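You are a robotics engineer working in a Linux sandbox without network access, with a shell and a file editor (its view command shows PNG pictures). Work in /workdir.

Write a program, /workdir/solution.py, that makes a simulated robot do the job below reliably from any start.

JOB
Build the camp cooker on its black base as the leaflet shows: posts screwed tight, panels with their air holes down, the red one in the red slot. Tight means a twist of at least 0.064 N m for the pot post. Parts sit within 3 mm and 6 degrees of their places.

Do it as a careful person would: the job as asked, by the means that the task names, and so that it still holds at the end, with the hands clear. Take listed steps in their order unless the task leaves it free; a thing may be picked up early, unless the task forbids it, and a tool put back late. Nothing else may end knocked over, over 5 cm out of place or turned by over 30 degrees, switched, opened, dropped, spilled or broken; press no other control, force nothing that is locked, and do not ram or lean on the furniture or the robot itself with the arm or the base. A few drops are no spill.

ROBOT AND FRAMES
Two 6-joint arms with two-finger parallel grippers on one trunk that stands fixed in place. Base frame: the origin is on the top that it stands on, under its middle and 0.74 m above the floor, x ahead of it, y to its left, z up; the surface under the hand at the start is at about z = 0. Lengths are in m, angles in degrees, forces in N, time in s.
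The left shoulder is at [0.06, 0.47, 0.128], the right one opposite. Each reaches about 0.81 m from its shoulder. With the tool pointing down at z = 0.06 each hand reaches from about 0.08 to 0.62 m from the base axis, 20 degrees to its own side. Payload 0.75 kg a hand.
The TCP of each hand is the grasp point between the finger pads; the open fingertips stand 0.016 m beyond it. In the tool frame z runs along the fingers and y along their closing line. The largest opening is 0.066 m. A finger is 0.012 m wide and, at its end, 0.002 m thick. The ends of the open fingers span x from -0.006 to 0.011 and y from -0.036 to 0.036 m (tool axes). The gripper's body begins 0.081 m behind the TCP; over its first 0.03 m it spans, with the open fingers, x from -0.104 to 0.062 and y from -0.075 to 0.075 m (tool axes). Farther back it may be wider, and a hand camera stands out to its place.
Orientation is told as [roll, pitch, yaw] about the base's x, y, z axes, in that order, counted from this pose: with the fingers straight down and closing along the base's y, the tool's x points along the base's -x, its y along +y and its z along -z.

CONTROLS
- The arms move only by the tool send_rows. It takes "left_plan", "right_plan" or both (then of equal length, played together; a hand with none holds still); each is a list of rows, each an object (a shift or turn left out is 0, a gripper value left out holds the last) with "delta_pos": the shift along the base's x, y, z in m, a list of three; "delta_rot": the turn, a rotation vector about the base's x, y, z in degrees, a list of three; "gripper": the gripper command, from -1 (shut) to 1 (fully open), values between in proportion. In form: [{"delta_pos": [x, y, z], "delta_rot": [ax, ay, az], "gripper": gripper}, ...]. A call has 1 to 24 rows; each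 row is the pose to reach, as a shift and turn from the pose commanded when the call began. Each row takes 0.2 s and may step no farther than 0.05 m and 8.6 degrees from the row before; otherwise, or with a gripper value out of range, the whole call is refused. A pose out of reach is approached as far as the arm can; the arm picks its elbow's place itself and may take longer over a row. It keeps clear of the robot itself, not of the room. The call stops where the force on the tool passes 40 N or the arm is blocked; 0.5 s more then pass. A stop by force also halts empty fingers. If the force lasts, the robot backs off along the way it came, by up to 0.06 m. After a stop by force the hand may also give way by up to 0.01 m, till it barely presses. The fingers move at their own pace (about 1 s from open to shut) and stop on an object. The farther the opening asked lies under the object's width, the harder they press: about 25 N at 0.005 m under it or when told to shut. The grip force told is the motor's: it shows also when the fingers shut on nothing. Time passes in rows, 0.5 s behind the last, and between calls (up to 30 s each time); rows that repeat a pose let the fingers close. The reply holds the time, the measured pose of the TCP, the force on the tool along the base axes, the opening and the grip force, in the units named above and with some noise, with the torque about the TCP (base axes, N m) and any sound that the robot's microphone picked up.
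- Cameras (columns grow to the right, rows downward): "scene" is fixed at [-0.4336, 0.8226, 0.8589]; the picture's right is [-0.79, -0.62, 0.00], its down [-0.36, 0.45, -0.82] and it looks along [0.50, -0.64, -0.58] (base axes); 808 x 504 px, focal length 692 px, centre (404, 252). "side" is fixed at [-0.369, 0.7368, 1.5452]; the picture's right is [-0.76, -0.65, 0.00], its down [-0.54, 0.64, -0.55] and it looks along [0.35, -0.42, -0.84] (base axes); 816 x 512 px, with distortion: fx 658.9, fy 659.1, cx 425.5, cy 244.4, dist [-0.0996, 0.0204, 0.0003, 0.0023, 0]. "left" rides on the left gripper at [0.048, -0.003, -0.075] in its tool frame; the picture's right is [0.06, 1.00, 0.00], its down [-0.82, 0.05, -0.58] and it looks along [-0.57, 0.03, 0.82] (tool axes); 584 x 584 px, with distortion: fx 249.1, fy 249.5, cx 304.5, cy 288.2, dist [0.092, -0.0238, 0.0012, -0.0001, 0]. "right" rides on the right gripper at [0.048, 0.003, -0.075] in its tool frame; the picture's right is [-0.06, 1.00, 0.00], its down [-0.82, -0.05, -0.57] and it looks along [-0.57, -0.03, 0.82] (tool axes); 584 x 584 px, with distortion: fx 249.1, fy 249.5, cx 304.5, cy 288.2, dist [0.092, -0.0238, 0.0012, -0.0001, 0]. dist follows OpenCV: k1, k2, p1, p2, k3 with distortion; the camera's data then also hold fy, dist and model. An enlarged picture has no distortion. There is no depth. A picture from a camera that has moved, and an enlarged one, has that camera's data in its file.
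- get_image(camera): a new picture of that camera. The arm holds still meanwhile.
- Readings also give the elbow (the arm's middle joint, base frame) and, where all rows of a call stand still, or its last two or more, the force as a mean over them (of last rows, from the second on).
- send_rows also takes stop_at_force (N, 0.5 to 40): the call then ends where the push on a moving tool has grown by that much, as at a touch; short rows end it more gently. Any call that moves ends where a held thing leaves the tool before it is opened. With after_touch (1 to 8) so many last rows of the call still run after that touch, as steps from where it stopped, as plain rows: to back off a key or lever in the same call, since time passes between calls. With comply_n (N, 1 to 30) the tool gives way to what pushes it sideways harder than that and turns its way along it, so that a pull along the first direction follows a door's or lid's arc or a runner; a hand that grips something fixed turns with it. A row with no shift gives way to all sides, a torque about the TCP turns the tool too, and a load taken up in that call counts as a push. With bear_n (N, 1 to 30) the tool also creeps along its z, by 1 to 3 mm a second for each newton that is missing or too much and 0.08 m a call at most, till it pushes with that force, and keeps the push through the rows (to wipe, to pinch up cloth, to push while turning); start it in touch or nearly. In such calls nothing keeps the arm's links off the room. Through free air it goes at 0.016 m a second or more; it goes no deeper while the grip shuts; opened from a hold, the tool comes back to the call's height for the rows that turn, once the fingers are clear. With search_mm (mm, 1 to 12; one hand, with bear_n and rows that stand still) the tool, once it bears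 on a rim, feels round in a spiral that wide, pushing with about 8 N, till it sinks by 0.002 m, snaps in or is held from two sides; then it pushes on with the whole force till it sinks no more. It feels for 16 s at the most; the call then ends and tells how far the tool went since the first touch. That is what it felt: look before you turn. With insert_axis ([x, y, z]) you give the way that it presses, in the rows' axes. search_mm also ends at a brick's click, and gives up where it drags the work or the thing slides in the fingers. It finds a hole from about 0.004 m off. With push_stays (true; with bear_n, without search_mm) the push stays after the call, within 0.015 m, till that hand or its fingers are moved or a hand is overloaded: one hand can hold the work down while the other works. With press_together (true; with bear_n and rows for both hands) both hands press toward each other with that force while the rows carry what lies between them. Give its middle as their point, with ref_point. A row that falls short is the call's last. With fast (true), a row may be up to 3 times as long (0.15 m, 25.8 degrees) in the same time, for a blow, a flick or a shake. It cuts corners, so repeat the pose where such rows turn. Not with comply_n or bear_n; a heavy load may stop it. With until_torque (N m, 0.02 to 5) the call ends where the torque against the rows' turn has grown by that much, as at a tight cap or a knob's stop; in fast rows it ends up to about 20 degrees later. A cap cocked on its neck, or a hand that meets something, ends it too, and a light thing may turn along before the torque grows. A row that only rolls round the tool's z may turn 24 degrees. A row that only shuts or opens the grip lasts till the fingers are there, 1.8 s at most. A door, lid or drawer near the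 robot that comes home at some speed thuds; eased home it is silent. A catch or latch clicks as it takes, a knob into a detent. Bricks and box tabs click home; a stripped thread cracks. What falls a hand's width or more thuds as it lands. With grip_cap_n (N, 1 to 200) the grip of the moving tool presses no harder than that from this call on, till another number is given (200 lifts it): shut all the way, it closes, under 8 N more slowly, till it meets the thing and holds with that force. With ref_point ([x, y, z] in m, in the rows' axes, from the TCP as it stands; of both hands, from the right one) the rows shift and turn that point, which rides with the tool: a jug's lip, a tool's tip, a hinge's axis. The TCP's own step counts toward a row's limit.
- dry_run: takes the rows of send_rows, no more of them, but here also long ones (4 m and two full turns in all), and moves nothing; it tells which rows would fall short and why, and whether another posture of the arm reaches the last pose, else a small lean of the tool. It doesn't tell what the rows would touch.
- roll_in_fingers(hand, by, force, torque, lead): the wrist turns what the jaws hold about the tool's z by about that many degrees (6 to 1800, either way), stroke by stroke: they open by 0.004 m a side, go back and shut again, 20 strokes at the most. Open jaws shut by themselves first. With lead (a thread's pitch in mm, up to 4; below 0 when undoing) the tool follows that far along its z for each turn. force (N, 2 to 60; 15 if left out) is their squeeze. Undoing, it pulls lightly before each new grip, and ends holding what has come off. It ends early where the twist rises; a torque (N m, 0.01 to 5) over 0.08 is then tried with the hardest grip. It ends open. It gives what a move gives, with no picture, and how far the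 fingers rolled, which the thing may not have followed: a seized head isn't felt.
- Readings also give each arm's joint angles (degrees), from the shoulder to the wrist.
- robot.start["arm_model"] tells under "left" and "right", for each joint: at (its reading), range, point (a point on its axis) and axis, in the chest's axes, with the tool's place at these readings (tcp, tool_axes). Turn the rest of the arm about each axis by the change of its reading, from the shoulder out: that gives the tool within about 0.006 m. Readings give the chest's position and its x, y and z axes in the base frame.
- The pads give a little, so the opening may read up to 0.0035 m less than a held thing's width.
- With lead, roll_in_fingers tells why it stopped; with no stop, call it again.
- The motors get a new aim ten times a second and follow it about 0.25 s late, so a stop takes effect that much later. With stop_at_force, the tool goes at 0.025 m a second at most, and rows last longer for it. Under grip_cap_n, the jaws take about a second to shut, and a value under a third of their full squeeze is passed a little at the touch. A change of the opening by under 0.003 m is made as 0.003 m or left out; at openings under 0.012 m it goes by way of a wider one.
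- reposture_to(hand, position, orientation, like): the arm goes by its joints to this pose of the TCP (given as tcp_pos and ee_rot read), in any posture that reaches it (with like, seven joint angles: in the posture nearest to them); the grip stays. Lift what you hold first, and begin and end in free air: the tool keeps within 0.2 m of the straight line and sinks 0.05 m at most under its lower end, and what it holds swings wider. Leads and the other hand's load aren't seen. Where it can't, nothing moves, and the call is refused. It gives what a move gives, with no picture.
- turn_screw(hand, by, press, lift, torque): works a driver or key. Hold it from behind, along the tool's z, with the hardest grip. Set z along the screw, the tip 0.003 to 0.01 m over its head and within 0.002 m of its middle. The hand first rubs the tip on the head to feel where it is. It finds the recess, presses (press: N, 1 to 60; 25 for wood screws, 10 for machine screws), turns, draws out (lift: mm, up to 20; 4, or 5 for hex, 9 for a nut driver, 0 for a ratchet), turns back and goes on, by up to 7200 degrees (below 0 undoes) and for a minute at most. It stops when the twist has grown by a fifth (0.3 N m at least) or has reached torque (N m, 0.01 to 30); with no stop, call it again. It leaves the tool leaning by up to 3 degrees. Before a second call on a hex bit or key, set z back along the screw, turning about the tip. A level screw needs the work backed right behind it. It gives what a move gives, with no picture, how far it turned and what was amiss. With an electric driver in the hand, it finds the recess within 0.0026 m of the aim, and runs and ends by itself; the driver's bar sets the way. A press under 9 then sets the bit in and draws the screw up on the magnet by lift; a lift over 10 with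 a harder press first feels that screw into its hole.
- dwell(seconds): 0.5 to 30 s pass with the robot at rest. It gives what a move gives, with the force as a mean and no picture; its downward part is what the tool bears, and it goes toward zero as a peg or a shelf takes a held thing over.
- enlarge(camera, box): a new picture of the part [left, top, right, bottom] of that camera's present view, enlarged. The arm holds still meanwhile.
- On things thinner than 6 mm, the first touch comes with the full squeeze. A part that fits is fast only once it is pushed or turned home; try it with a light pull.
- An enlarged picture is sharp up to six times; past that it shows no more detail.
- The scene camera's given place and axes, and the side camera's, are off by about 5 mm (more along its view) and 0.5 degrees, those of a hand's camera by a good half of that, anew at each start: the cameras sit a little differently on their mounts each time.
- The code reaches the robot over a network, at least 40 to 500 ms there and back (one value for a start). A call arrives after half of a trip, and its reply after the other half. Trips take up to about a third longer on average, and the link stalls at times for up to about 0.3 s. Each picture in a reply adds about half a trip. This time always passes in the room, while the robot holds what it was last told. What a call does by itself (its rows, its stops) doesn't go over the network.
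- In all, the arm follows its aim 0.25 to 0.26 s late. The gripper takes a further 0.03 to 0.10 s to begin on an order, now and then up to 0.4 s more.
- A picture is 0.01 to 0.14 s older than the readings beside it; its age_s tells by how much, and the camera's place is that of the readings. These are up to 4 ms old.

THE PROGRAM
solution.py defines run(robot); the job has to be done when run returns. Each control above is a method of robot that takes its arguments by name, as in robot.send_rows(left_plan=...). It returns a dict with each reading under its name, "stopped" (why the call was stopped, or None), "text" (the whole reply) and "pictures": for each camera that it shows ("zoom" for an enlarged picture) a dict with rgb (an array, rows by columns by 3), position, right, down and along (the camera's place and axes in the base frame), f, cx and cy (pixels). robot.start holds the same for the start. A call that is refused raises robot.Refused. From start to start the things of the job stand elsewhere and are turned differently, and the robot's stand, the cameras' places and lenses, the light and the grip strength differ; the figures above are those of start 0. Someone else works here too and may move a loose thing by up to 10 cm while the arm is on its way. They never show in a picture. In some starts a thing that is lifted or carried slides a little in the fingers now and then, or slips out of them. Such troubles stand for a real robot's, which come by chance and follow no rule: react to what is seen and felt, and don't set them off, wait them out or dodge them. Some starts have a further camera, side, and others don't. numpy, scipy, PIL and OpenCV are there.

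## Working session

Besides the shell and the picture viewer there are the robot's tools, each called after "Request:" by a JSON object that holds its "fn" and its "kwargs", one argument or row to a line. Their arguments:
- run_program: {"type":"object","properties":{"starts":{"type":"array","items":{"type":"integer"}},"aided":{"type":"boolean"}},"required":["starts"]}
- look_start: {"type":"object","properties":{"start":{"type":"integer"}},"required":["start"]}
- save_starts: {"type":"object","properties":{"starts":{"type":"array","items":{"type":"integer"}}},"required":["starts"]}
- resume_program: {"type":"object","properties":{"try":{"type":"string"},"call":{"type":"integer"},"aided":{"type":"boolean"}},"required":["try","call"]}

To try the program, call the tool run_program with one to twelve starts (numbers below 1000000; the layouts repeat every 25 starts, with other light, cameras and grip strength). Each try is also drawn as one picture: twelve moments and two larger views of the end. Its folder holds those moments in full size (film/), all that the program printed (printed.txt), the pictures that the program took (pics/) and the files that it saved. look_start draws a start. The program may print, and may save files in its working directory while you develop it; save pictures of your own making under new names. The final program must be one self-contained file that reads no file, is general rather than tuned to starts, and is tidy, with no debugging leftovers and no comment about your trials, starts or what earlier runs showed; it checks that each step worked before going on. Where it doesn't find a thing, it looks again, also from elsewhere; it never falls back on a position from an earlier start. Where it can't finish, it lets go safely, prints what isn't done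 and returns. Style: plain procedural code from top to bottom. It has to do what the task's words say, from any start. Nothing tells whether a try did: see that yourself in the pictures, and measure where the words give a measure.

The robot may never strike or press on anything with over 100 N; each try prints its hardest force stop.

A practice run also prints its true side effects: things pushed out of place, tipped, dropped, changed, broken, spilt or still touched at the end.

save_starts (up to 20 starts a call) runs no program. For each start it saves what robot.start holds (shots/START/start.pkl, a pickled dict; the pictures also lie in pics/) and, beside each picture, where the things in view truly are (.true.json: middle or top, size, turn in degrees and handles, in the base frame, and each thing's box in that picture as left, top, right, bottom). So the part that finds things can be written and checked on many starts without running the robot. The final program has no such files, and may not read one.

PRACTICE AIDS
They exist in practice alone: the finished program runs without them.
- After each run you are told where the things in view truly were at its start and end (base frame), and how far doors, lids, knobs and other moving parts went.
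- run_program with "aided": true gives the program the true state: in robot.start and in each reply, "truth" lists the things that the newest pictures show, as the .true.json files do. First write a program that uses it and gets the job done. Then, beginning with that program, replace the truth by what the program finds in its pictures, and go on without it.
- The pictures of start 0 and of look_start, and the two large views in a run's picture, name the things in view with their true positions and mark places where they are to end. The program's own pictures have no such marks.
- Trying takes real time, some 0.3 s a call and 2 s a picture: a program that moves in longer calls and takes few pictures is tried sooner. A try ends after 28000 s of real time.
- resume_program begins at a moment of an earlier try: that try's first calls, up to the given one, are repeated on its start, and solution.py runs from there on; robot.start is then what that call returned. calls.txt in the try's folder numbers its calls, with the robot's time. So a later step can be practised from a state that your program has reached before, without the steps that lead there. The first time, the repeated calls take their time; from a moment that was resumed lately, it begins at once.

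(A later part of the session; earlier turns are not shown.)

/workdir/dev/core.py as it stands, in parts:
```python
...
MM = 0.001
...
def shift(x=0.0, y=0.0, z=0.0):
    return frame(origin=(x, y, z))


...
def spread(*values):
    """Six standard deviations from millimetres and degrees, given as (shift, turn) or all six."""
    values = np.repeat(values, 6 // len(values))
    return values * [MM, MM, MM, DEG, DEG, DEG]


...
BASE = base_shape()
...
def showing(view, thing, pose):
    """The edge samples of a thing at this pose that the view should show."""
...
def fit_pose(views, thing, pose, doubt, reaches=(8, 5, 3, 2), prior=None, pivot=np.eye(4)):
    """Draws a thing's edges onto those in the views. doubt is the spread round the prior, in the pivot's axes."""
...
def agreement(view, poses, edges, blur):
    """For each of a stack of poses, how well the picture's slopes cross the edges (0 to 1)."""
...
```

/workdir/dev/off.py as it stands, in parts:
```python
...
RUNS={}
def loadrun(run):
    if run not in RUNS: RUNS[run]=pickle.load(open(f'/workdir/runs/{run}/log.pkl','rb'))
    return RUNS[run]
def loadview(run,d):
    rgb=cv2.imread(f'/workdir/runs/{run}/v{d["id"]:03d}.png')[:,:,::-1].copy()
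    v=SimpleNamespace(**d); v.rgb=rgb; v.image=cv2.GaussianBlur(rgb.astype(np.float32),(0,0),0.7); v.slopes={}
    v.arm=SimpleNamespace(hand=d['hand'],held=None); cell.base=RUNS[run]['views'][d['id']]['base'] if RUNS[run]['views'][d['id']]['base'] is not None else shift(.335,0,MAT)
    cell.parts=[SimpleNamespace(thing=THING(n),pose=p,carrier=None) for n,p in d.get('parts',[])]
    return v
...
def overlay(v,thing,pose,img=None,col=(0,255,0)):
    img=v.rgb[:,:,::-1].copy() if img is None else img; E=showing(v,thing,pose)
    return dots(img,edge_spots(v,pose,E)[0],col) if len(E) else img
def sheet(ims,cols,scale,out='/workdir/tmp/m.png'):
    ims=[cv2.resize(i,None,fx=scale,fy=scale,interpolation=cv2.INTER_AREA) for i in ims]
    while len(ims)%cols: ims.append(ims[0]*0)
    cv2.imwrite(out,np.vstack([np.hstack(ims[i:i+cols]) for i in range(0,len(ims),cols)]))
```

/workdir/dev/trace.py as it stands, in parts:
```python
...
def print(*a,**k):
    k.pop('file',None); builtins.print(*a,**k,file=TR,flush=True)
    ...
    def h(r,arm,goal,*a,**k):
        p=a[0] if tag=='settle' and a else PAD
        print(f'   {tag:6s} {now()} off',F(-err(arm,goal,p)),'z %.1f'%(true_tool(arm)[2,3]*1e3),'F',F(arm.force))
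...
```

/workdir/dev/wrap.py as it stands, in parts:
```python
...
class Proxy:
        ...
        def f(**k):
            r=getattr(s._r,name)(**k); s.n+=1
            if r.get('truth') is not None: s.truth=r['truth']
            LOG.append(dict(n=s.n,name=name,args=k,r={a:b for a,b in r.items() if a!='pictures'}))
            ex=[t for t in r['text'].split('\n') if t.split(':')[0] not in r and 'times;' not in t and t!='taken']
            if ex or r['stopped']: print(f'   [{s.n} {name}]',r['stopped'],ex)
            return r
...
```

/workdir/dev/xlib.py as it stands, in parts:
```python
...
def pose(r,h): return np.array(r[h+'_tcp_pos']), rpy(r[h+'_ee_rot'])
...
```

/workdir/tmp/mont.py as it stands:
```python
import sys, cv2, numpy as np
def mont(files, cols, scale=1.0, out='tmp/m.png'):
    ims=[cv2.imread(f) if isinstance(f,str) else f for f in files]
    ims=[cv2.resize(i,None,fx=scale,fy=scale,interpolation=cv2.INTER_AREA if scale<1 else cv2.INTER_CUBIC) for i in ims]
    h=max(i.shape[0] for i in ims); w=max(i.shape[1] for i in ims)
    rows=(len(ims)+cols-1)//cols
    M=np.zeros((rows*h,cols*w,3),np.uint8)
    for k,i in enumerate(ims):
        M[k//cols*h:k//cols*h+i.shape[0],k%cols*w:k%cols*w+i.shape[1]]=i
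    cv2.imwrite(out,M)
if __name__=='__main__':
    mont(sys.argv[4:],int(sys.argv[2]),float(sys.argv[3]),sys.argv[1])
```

View /workdir/tmp/m.png

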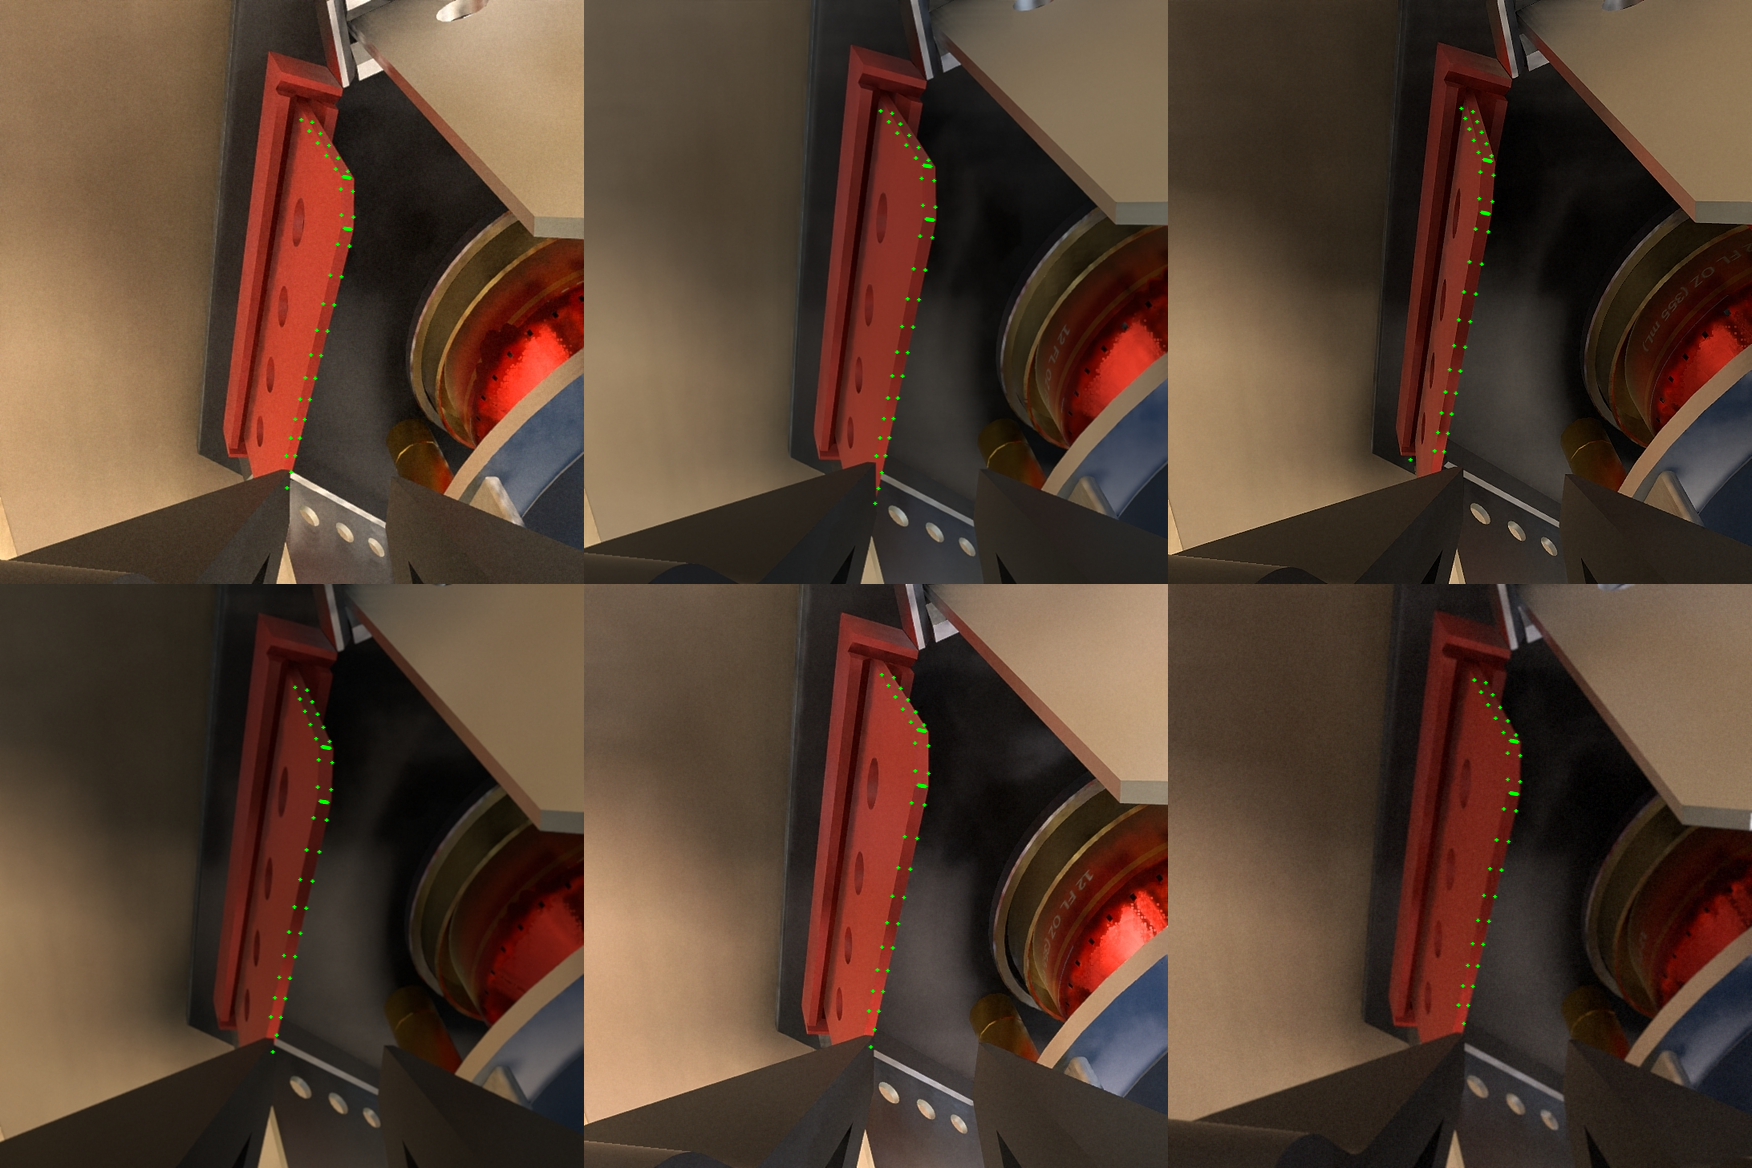

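```bash
cd /workdir && cat > tmp/basechk.py <<'Q'
import sys,glob,os,time; sys.path.insert(0,'/workdir/dev')
from off import *
ims=[]
for run,n in (('039_start202',388),('039_start211',409),('042_start310',352),('042_start322',549),('041_start301',446),('042_start308',402)):
    d=loadrun(run); B=[g for g in d['fits'] if g['n']<n and g['thing']=='base']; f=B[-1]; v=loadview(run,f['views'][0])
    print(run,'before',[(g['pose'][:3,3]*1e3).round(1) for g in B[-3:-1]],'now',f['pose'][:3,3]*1e3,f['share'],f['count'])
    for k in (-2,-1,0,1,2,3):
        P=shift(k*MM)@f['pose']
        g=fit_pose([v],BASE,P,f['doubt'],(5,3,2,2)); E=showing(v,BASE,g.pose)
        print('  ',k,g.pose[:3,3]*1e3,'share %.2f n %d'%(g.share,g.count),'agree',np.array([agreement(v,g.pose[None],E,b)[0] for b in (.8,1.5,2)]))
    ims.append(overlay(v,BASE,f['pose'])); RUNS.clear()
sheet(ims,3,1)
Q
python3 tmp/basechk.py
```

```text
039_start202 before [array([333.4, -53.7,   8.5]), array([333.1, -54. ,   8.9])] now [330.95 -52.25   9.24] 0.6082474226804123 59
   -2 [329.54 -51.53   8.88] share 0.37 n 38 agree [0.13 0.12 0.15]
   -1 [330.95 -52.3    8.92] share 0.65 n 63 agree [0.49 0.56 0.57]
   0 [330.95 -52.23   9.18] share 0.61 n 59 agree [0.54 0.62 0.64]
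   1 [331.23 -52.41   9.16] share 0.60 n 59 agree [0.54 0.65 0.68]
   2 [333.27 -53.65   8.74] share 0.71 n 69 agree [0.5  0.55 0.57]
   3 [333.27 -53.66   8.74] share 0.71 n 69 agree [0.5  0.55 0.57]
039_start211 before [array([330.8, -55.5,   8.9]), array([331.2, -55.9,   8.8])] now [328.4  -54.48   9.09] 0.7422680412371134 72
   -2 [326.44 -53.45   8.87] share 0.40 n 44 agree [0.16 0.16 0.16]
   -1 [328.4  -54.48   9.08] share 0.74 n 72 agree [0.5  0.55 0.56]
   0 [328.41 -54.48   9.08] share 0.74 n 72 agree [0.5  0.55 0.56]
   1 [328.41 -54.49   9.07] share 0.74 n 72 agree [0.5  0.55 0.57]
   2 [330.63 -55.8    9.08] share 0.68 n 64 agree [0.4  0.46 0.48]
   3 [330.63 -55.8    9.08] share 0.68 n 64 agree [0.4  0.46 0.48]
042_start310 before [array([332.1, -54.4,   8.7]), array([332.2, -55. ,   8.8])] now [330.23 -53.19   9.12] 0.7340425531914894 69
   -2 [330.19 -53.15   9.1 ] share 0.73 n 69 agree [0.52 0.58 0.58]
   -1 [330.21 -53.17   9.09] share 0.73 n 69 agree [0.52 0.58 0.58]
   0 [330.22 -53.18   9.09] share 0.74 n 70 agree [0.52 0.58 0.58]
   1 [330.23 -53.19   9.09] share 0.74 n 70 agree [0.52 0.58 0.58]
   2 [332.32 -54.32   9.16] share 0.71 n 64 agree [0.43 0.47 0.47]
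   3 [332.33 -54.33   9.16] share 0.71 n 64 agree [0.43 0.47 0.48]
042_start322 before [array([326.5,   1.1,   8.7]), array([326.4,   1.5,   9.1])] now [326.42   1.18   9.13] 0.7788461538461539 81
   -2 [324.39   1.82   9.18] share 0.59 n 61 agree [0.38 0.42 0.41]
   -1 [326.42   1.18   9.13] share 0.78 n 81 agree [0.5  0.56 0.56]
   0 [326.43   1.17   9.13] share 0.78 n 81 agree [0.5  0.56 0.56]
   1 [326.43   1.17   9.12] share 0.78 n 81 agree [0.5  0.56 0.56]
   2 [329.59  -0.44   8.58] share 0.53 n 40 agree [0.34 0.37 0.35]
   3 [329.14   1.14  10.83] share 0.48 n 38 agree [0.23 0.23 0.22]
041_start301 before [array([340.3, -49.4,   9. ]), array([340.4, -49.4,   9. ])] now [340.43 -49.46   9.17] 0.7474747474747475 74
   -2 [338.31 -48.25   9.1 ] share 0.69 n 67 agree [0.51 0.58 0.59]
   -1 [340.44 -49.46   9.16] share 0.75 n 74 agree [0.49 0.55 0.58]
   0 [340.45 -49.47   9.16] share 0.75 n 74 agree [0.49 0.55 0.58]
   1 [340.46 -49.48   9.15] share 0.75 n 74 agree [0.49 0.55 0.58]
   2 [340.65 -49.56   9.29] share 0.44 n 44 agree [0.38 0.43 0.48]
   3 [343.79 -50.94   9.7 ] share 0.50 n 37 agree [0.29 0.34 0.34]
042_start308 before [array([332.2, -53.6,   9.1]), array([332.4, -54. ,   8.8])] now [331.38 -53.87   8.5 ] 0.5769230769230769 60
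   -2 [329.48 -52.65   8.91] share 0.62 n 61 agree [0.36 0.4  0.4 ]
   -1 [331.25 -53.81   8.47] share 0.55 n 58 agree [0.45 0.52 0.55]
   0 [331.86 -54.02   9.05] share 0.70 n 71 agree [0.45 0.5  0.51]
   1 [331.87 -54.04   9.06] share 0.73 n 76 agree [0.45 0.5  0.51]
   2 [331.88 -54.04   9.05] share 0.73 n 76 agree [0.45 0.5  0.51]
   3 [334.96 -55.08   8.9 ] share 0.38 n 31 agree [0.15 0.16 0.16]
```

View /workdir/tmp/m.png

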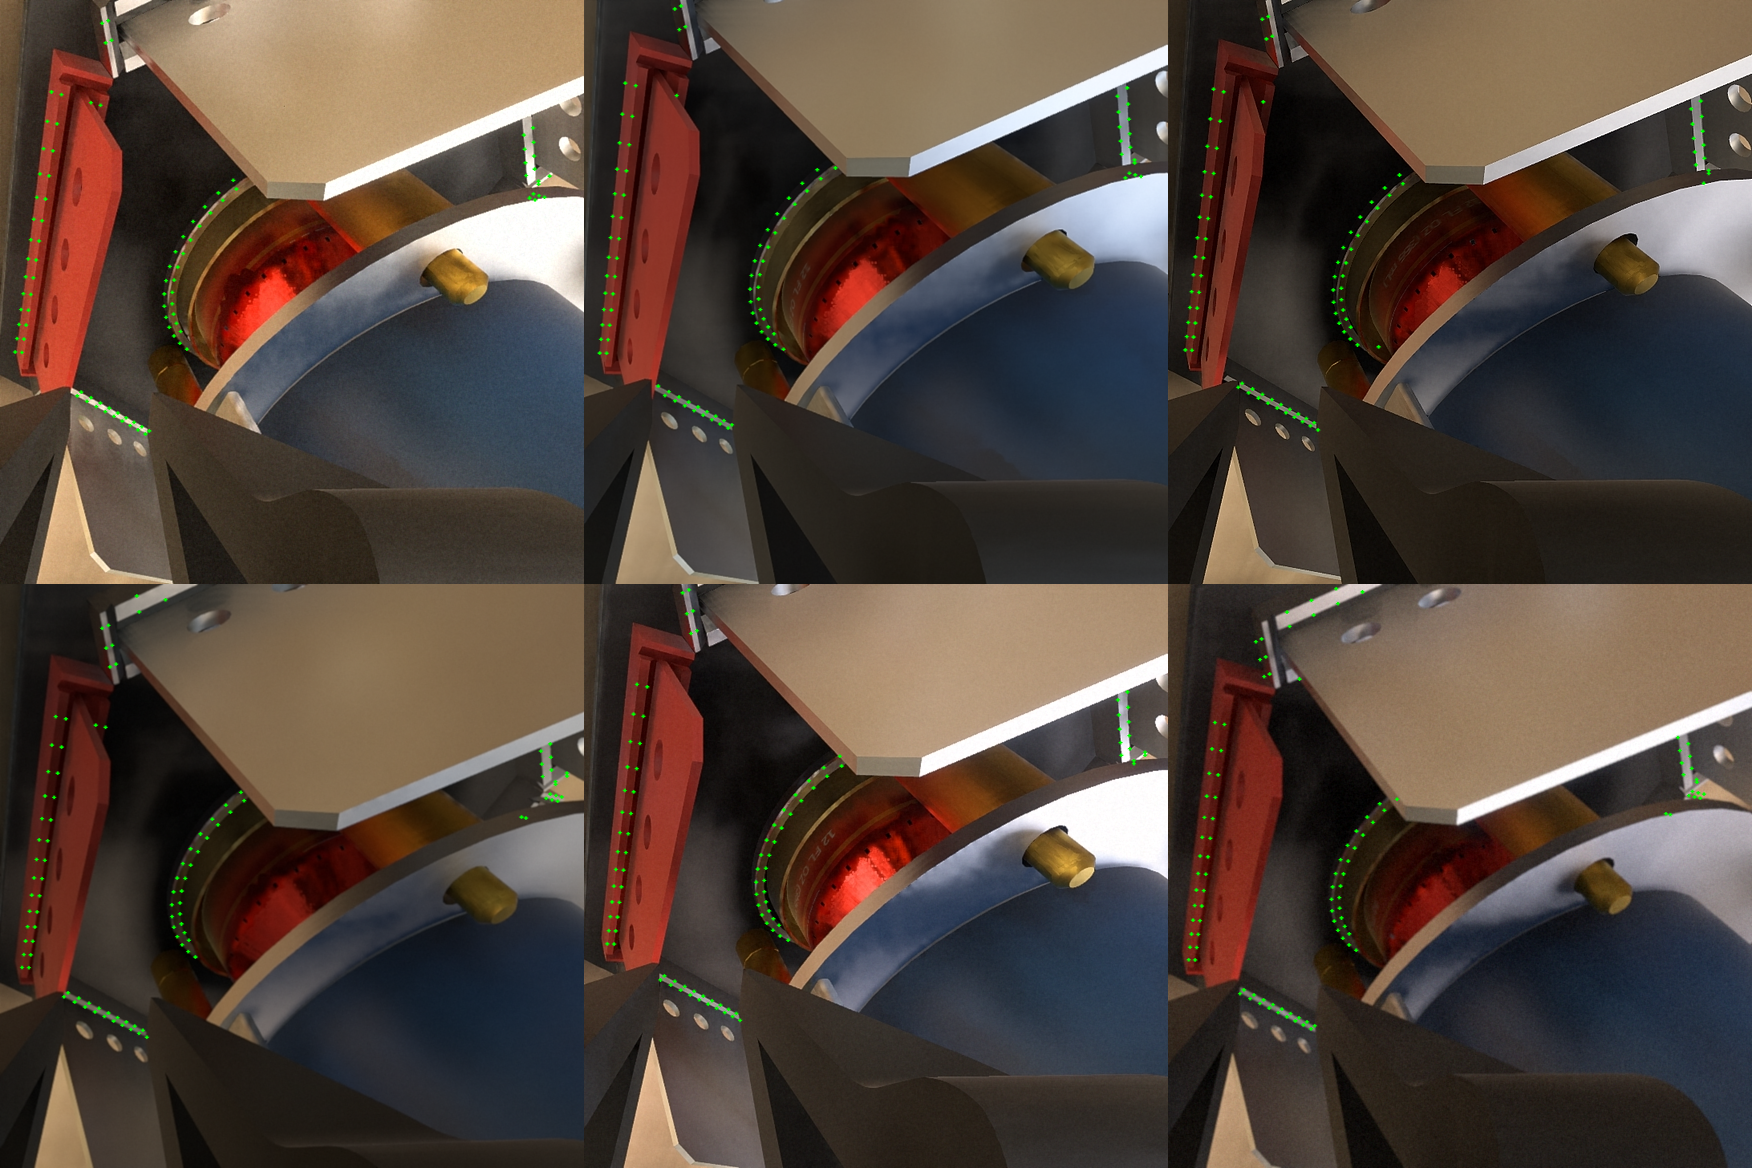

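```bash
cd /workdir && cat > tmp/basechk2.py <<'Q'
import sys,glob,os,time; sys.path.insert(0,'/workdir/dev')
from off import *
D=spread(2, 2, 1, 0.3, 0.3, 1); tot=0
for p in sorted(sum([glob.glob(f'/workdir/runs/{r}_start*/log.pkl') for r in sys.argv[1:]],[])):
    run=p.split('/')[-2]; d=loadrun(run)
    B=[g for g in d['fits'] if g['thing']=='base' and np.allclose(g['doubt'],D) and len(g['views'])==1 and g['share']>0.55 and g['count']>25]
    for i,f in enumerate(B[:-1]):
        V=d['views'][f['views'][0]['id']]; tot+=1
        if V['base'] is None or f['share']>0.88 or norm((f['pose']-V['base'])[:2,3])<0.0008: continue
        v=loadview(run,f['views'][0]); g=fit_pose([v],BASE,V['base'],D,(5,3,2,2))
        if norm((g.pose-f['pose'])[:2,3])>0.0007:
            nx=[h for h in B[i+1:] if h['views'][0]['hand']==v.hand and h['share']>0.85][:1]
            e=lambda P: '%.1f'%(norm((P-nx[0]['pose'])[:2,3])*1e3) if nx else '?'
            print(run[-8:],f['n'],'searched %.2f/%d err %s | near %.2f/%d err %s'%(f['share'],f['count'],e(f['pose']),g.share,g.count,e(g.pose)),'next+',nx and nx[0]['n']-f['n'],'<<' if g.share>f['share']-0.1 else '')
    RUNS.clear()
print(tot)
Q
(python3 tmp/basechk2.py 039 037 > tmp/pa.txt & python3 tmp/basechk2.py 041 042 > tmp/pb.txt; wait); cat tmp/pa.txt tmp/pb.txt | grep -c .;  cat tmp/pa.txt tmp/pb.txt | grep "<<\|^[0-9]"; cat tmp/pa.txt tmp/pb.txt | grep -v "<<" | head -20
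```

```text
14
start201 335 searched 0.75/101 err 1.4 | near 0.71/96 err 1.2 next+ 14 <<
start202 387 searched 0.61/59 err 2.9 | near 0.71/69 err 0.2 next+ 2 <<
2847
start300 396 searched 0.70/72 err 2.7 | near 0.79/80 err 0.2 next+ 4 <<
start300 513 searched 0.58/57 err 2.1 | near 0.71/69 err 0.3 next+ 4 <<
start322 394 searched 0.57/66 err 3.7 | near 0.65/82 err 0.2 next+ 8 <<
2362
start201 438 searched 0.82/98 err 0.5 | near 0.43/57 err 1.9 next+ 4 
2847
start300 357 searched 0.86/164 err 2.2 | near 0.38/72 err 1.3 next+ 1 
start300 400 searched 0.85/91 err 0.3 | near 0.67/74 err 2.3 next+ 11 
start300 434 searched 0.83/140 err 1.6 | near 0.21/34 err 0.6 next+ 41 
start312 231 searched 0.67/168 err ? | near 0.10/29 err ? next+ [] 
start312 272 searched 0.73/212 err ? | near 0.07/22 err ? next+ [] 
start322 398 searched 0.81/113 err 0.3 | near 0.49/65 err 2.6 next+ 4 
2362
```

```bash
cd /workdir && wc -l src/*.py && cat dev/build.sh && cat tmp/sub.py && cat src/70_job.py
```

```text
   35 src/00_head.py
   81 src/10_geom.py
  226 src/20_arm.py
  335 src/30_see.py
  158 src/40_cal.py
  184 src/50_plan.py
  147 src/55_find.py
  319 src/60_move.py
  204 src/70_job.py
   49 src/parts.py
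 1738 total
#!/bin/bash
# usage: build.sh [experiment [checkpoint]]  -> solution.py
cd /workdir
python3 - "$@" <<'Q'
import sys,glob,os,base64,zlib
parts=sorted(glob.glob('src/[0-9]*.py'))
t=''.join(open(f).read() for f in parts)
t=t.replace('#PARTS\n',open('src/parts.py').read())
open('dev/core.py','w').write(t)
if len(sys.argv)>1:
    t+='\nCK=%r\n'%(base64.b64encode(zlib.compress(open(sys.argv[2],'rb').read())).decode() if len(sys.argv)>2 else None)
    t+=open('dev/wrap.py').read()+open('dev/trace.py').read()+open(sys.argv[1]).read()
open('solution.py','w').write(t.rstrip()+'\n')
Q
python3 -c "import ast;ast.parse(open('/workdir/solution.py').read())"
def sub(f,a,b):
    f='/workdir/'+f; t=open(f).read(); assert t.count(a)==1,(f,a,t.count(a)); open(f,'w').write(t.replace(a,b))
def between(f,a,b,new):
    f='/workdir/'+f; t=open(f).read(); i=t.index(a); j=t.index(b,i) if b else len(t); open(f,'w').write(t[:i]+new+t[j:])
# ---------------------------------------------------------------- the job

THREAD = 0.004
KIT = [RING, POT, LID, STOVE, PAN, COVER] + [POST] * 3 + [TALL_PANEL] * 5 + [RED_PANEL]
HOSTS = {"stove": "pan", "cover": "stove", "lid": "pot"}


def stud(angle):
    return spin(angle * DEG) @ shift(STUD_RADIUS, 0, PLATE + THREAD)


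def slot(angle):
    return spin(angle * DEG) @ shift(SLOT_RADIUS, 0, PLATE) @ spin(90 * DEG)


def start_up(robot):
    cell.robot, cell.base, cell.anchored, cell.views, cell.snags = robot, None, False, [], []
    cell.parts = [SimpleNamespace(thing=thing, pose=None, carrier=None, seat=None, plan=None, tries=0) for thing in KIT]
    cell.left, cell.right = cell.arms = [new_arm(robot.start, hand) for hand in ("left", "right")]
    take_reading(robot.start)
    for arm in cell.arms:
        arm.lens = make_view(arm, robot.start["pictures"][arm.hand])


def prepare(hand):
    """Calibrates an arm on the base and has it look its half of the mat over."""
    arm = getattr(cell, hand)
    take_turn(arm)
    calibrate_arm(arm)
    cell.views += survey(arm)


def find_parts():
    for thing in {thing.name: thing for thing in KIT}.values():
        find(cell.views, thing)


def relay_plan(part, seat):
    """Where no one arm can do the move: the best first leg to an empty slot, from which the other arm can go on."""
    before, options = (part.pose, part.carrier), []
    for stopover in [slot(angle) for angle in range(0, 360, 60)] if part.thing.turns == 2 else []:
        if all(other.seat is None or norm((other.seat - stopover)[:3, 3]) > 0.01 for other in cell.parts):
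            first = plan_move(part, stopover)
            part.pose, part.carrier = stopover, "base"
            second = first and plan_move(part, seat)
            part.pose, part.carrier = before
            options += [(first.cost + second.cost, first)] if second else []
    if not options:
        raise Trouble("no hand can bring the %s to its seat" % part.thing.name)
    return min(options, key=lambda option: option[0])[1]


def let_go(arm):
    """Frees a hand after a mishap; what is still in its fingers is first stood back where it was taken."""
    for part in cell.parts:
        if part.carrier == arm.hand and arm.opening > EMPTY:
            if norm(gap(true_tool(arm), part.plan.gripped)[:3]) > 0.01:
                carry(arm, shift(z=0.03) @ part.plan.gripped)
                settle(arm, shift(z=0.03) @ part.plan.gripped)
            creep(arm, part.plan.gripped, learn=0)
            part.pose, part.carrier = part.plan.start, None
        elif part.carrier == arm.hand:
            part.pose, part.carrier = pose_of(part), None
    set_opening(arm, min(WIDEST, arm.opening + 0.016))
    carry(arm, aloft(arm, true_tool(arm)))


def recover(plan, part):
    """Lets go and finds the part again: at its seat, where it was taken, or wherever else it has got to."""
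    arm, thing = plan.arm, part.thing
    let_go(arm)
    last = pose_of(part)
    place = min(cell.base @ plan.seat, plan.start, key=lambda place: norm((last - place)[:2, 3]))
    part.pose, part.carrier, views, pose = place, None, [], None
    for _ in range(2 if norm((last - place)[:2, 3]) < 0.025 else 0):
        step_aside(arm, apply(place, [0, 0, thing.top]))
        pose = sight_standing(arm, thing, place, 8, views, 0.7)
    if pose is None:
        return look_for(part, last)
    part.pose = pose
    if floor_under(pose[:3, 3]) > MAT:
        sight_base(arm)
        part.pose, part.carrier = inv(cell.base) @ pose, "base"


def aim_at(part, seat, host):
    """Where a part is let go: on a host it follows the host's real place most of the way; the red panel starts aslant."""
    if host is not None:
        return shift(*0.7 * apply(inv(cell.base) @ pose_of(host), [0, 0, host.thing.top])[:2]) @ seat
    if part.thing is RED_PANEL:
        return seat @ shift(z=0.008) @ frame(turn([6 * DEG, 0, 0])) @ shift(z=-0.004)
    return seat


def seat_part(part, seat):
    """Brings a part to its seat (base frame). Where it does not go in, the part that is to take it is looked at too."""
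    thing = part.thing
    host = next((other for other in cell.parts if other.thing.name == HOSTS.get(thing.name)), None)
    if part.pose is None:
        look_for(part)
    for part.tries in range(7):
        direct = plan_move(part, aim_at(part, seat, host))
        plan = direct or relay_plan(part, aim_at(part, seat, host))
        try:
            take(plan, part)
            put(plan, part)
            release(plan, part)
            is_seated(plan.arm, part, seat if direct else plan.seat)
        except Trouble as trouble:
            print(trouble)
            cell.snags.append(plan.start @ plan.grip)
            recover(plan, part)
            if host is not None and part.carrier is None and not isinstance(trouble, Lost):
                inspect(host)
        if part.carrier == "base" and sits_well(part, seat) and (thing.turns != 2 or stand_panel(part, seat)):
            part.seat, cell.snags = seat, []
            return
    raise Trouble("the %s would not stay in its seat" % thing.name)


def fit_part(thing, seat):
    """Seats a loose part of this kind: one that has been gripped before, or else the nearest."""
    loose = [part for part in cell.parts if part.thing is thing and part.seat is None]
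    seat_part(min(loose, key=lambda part: (part.plan is None, np.inf if part.pose is None
                                           else norm(gap(pose_of(part), cell.base)[:2]))), seat)


def inspect(part):
    """Looks at a fitted part again and puts it right if it has shifted. Tells whether it needed no touch."""
    part.thing, part.tries = POT_BY_HANDLE if part.thing is POT else part.thing, 9
    thing, seat, seated = part.thing, part.seat, False
    if part.pose is None:
        seat_part(part, seat)
    plan = plan_wedge(part, seat) if thing.turns == 2 else plan_move(part, seat)
    if plan is None:
        raise Trouble("no hand can reach the %s" % thing.name)
    hover(plan, thing, cell.base @ plan.seat)
    try:
        seated = is_seated(plan.arm, part, seat)
    except Lost:
        recover(plan, part)
    if seated and (thing.turns != 2 or stands_firm(part, seat, 2.8 * MM)):
        return True
    if thing.name in ("stove", "pot") and part.carrier == "base":
        plan.start = pose_of(part)
        slide(plan, part)
    elif not (seated and stand_panel(part, seat)):
        seat_part(part, seat)
    return False


def check_work(*names):
    """Inspects the parts of these kinds in turn, till a whole round needs no touch."""
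    parts, untouched = [part for name in names for part in cell.parts if part.thing.name == name], 0
    for part in parts * 8:
        untouched = untouched + 1 if inspect(part) else 0
        if untouched == len(parts):
            return
    raise Trouble("the parts do not stay in their seats")


def screw_post(angle):
    screw(next(part for part in cell.parts if part.seat is not None and np.allclose(part.seat, stud(angle))))


STEPS = [("calibrating the %s arm" % hand, prepare, hand) for hand in ("right", "left")] + [("finding the parts", find_parts)]
STEPS += [("post at %d degrees" % angle, fit_part, POST, stud(angle)) for angle in (-120, 0, 120)]
STEPS += [("tightening the post at %d degrees" % angle, screw_post, angle) for angle in (-120, 0, 120)]
STEPS += [("pan", fit_part, PAN, shift(z=PLATE)),
          ("stove", fit_part, STOVE, shift(z=PLATE + 0.0024)),
          ("cover", fit_part, COVER, shift(z=PLATE + 0.0424)),
          ("checking the stove", check_work, "stove", "cover"),
          ("ring", fit_part, RING, shift(z=PLATE + 0.07))]
STEPS += [("tall panel at %d degrees" % angle, fit_part, TALL_PANEL, slot(angle)) for angle in (-60, -120, 0, 60, 120)]
STEPS += [("red panel", fit_part, RED_PANEL, slot(180)),
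          ("standing the panels upright", check_work, "tall panel", "red panel"),
          ("pot", fit_part, POT, shift(z=PLATE + 0.074) @ spin(90 * DEG)),
          ("lid", fit_part, LID, shift(z=PLATE + 0.1368)),
          ("the last check", check_work, "pot", "lid", "tall panel", "red panel")]


def attempt(name, action, *arguments):
    """Runs one step and tells whether it worked."""
    try:
        action(*arguments)
    except (Trouble, cell.robot.Refused) as trouble:
        print("%s: %s" % (name, trouble))
        return False
    return True


def run(robot):
    start_up(robot)
    steps, failures = list(STEPS), 0
    while steps and failures < 4:
        if attempt(*steps[0]):
            steps.pop(0)
            continue
        failures += 1
        for arm in cell.arms:
            attempt("letting go", let_go, arm)
    for arm in cell.arms:
        attempt("drawing the hand back", park, arm)
    print("Not done: %s." % ", ".join(step[0] for step in steps) if steps else "The cooker is built.")
```

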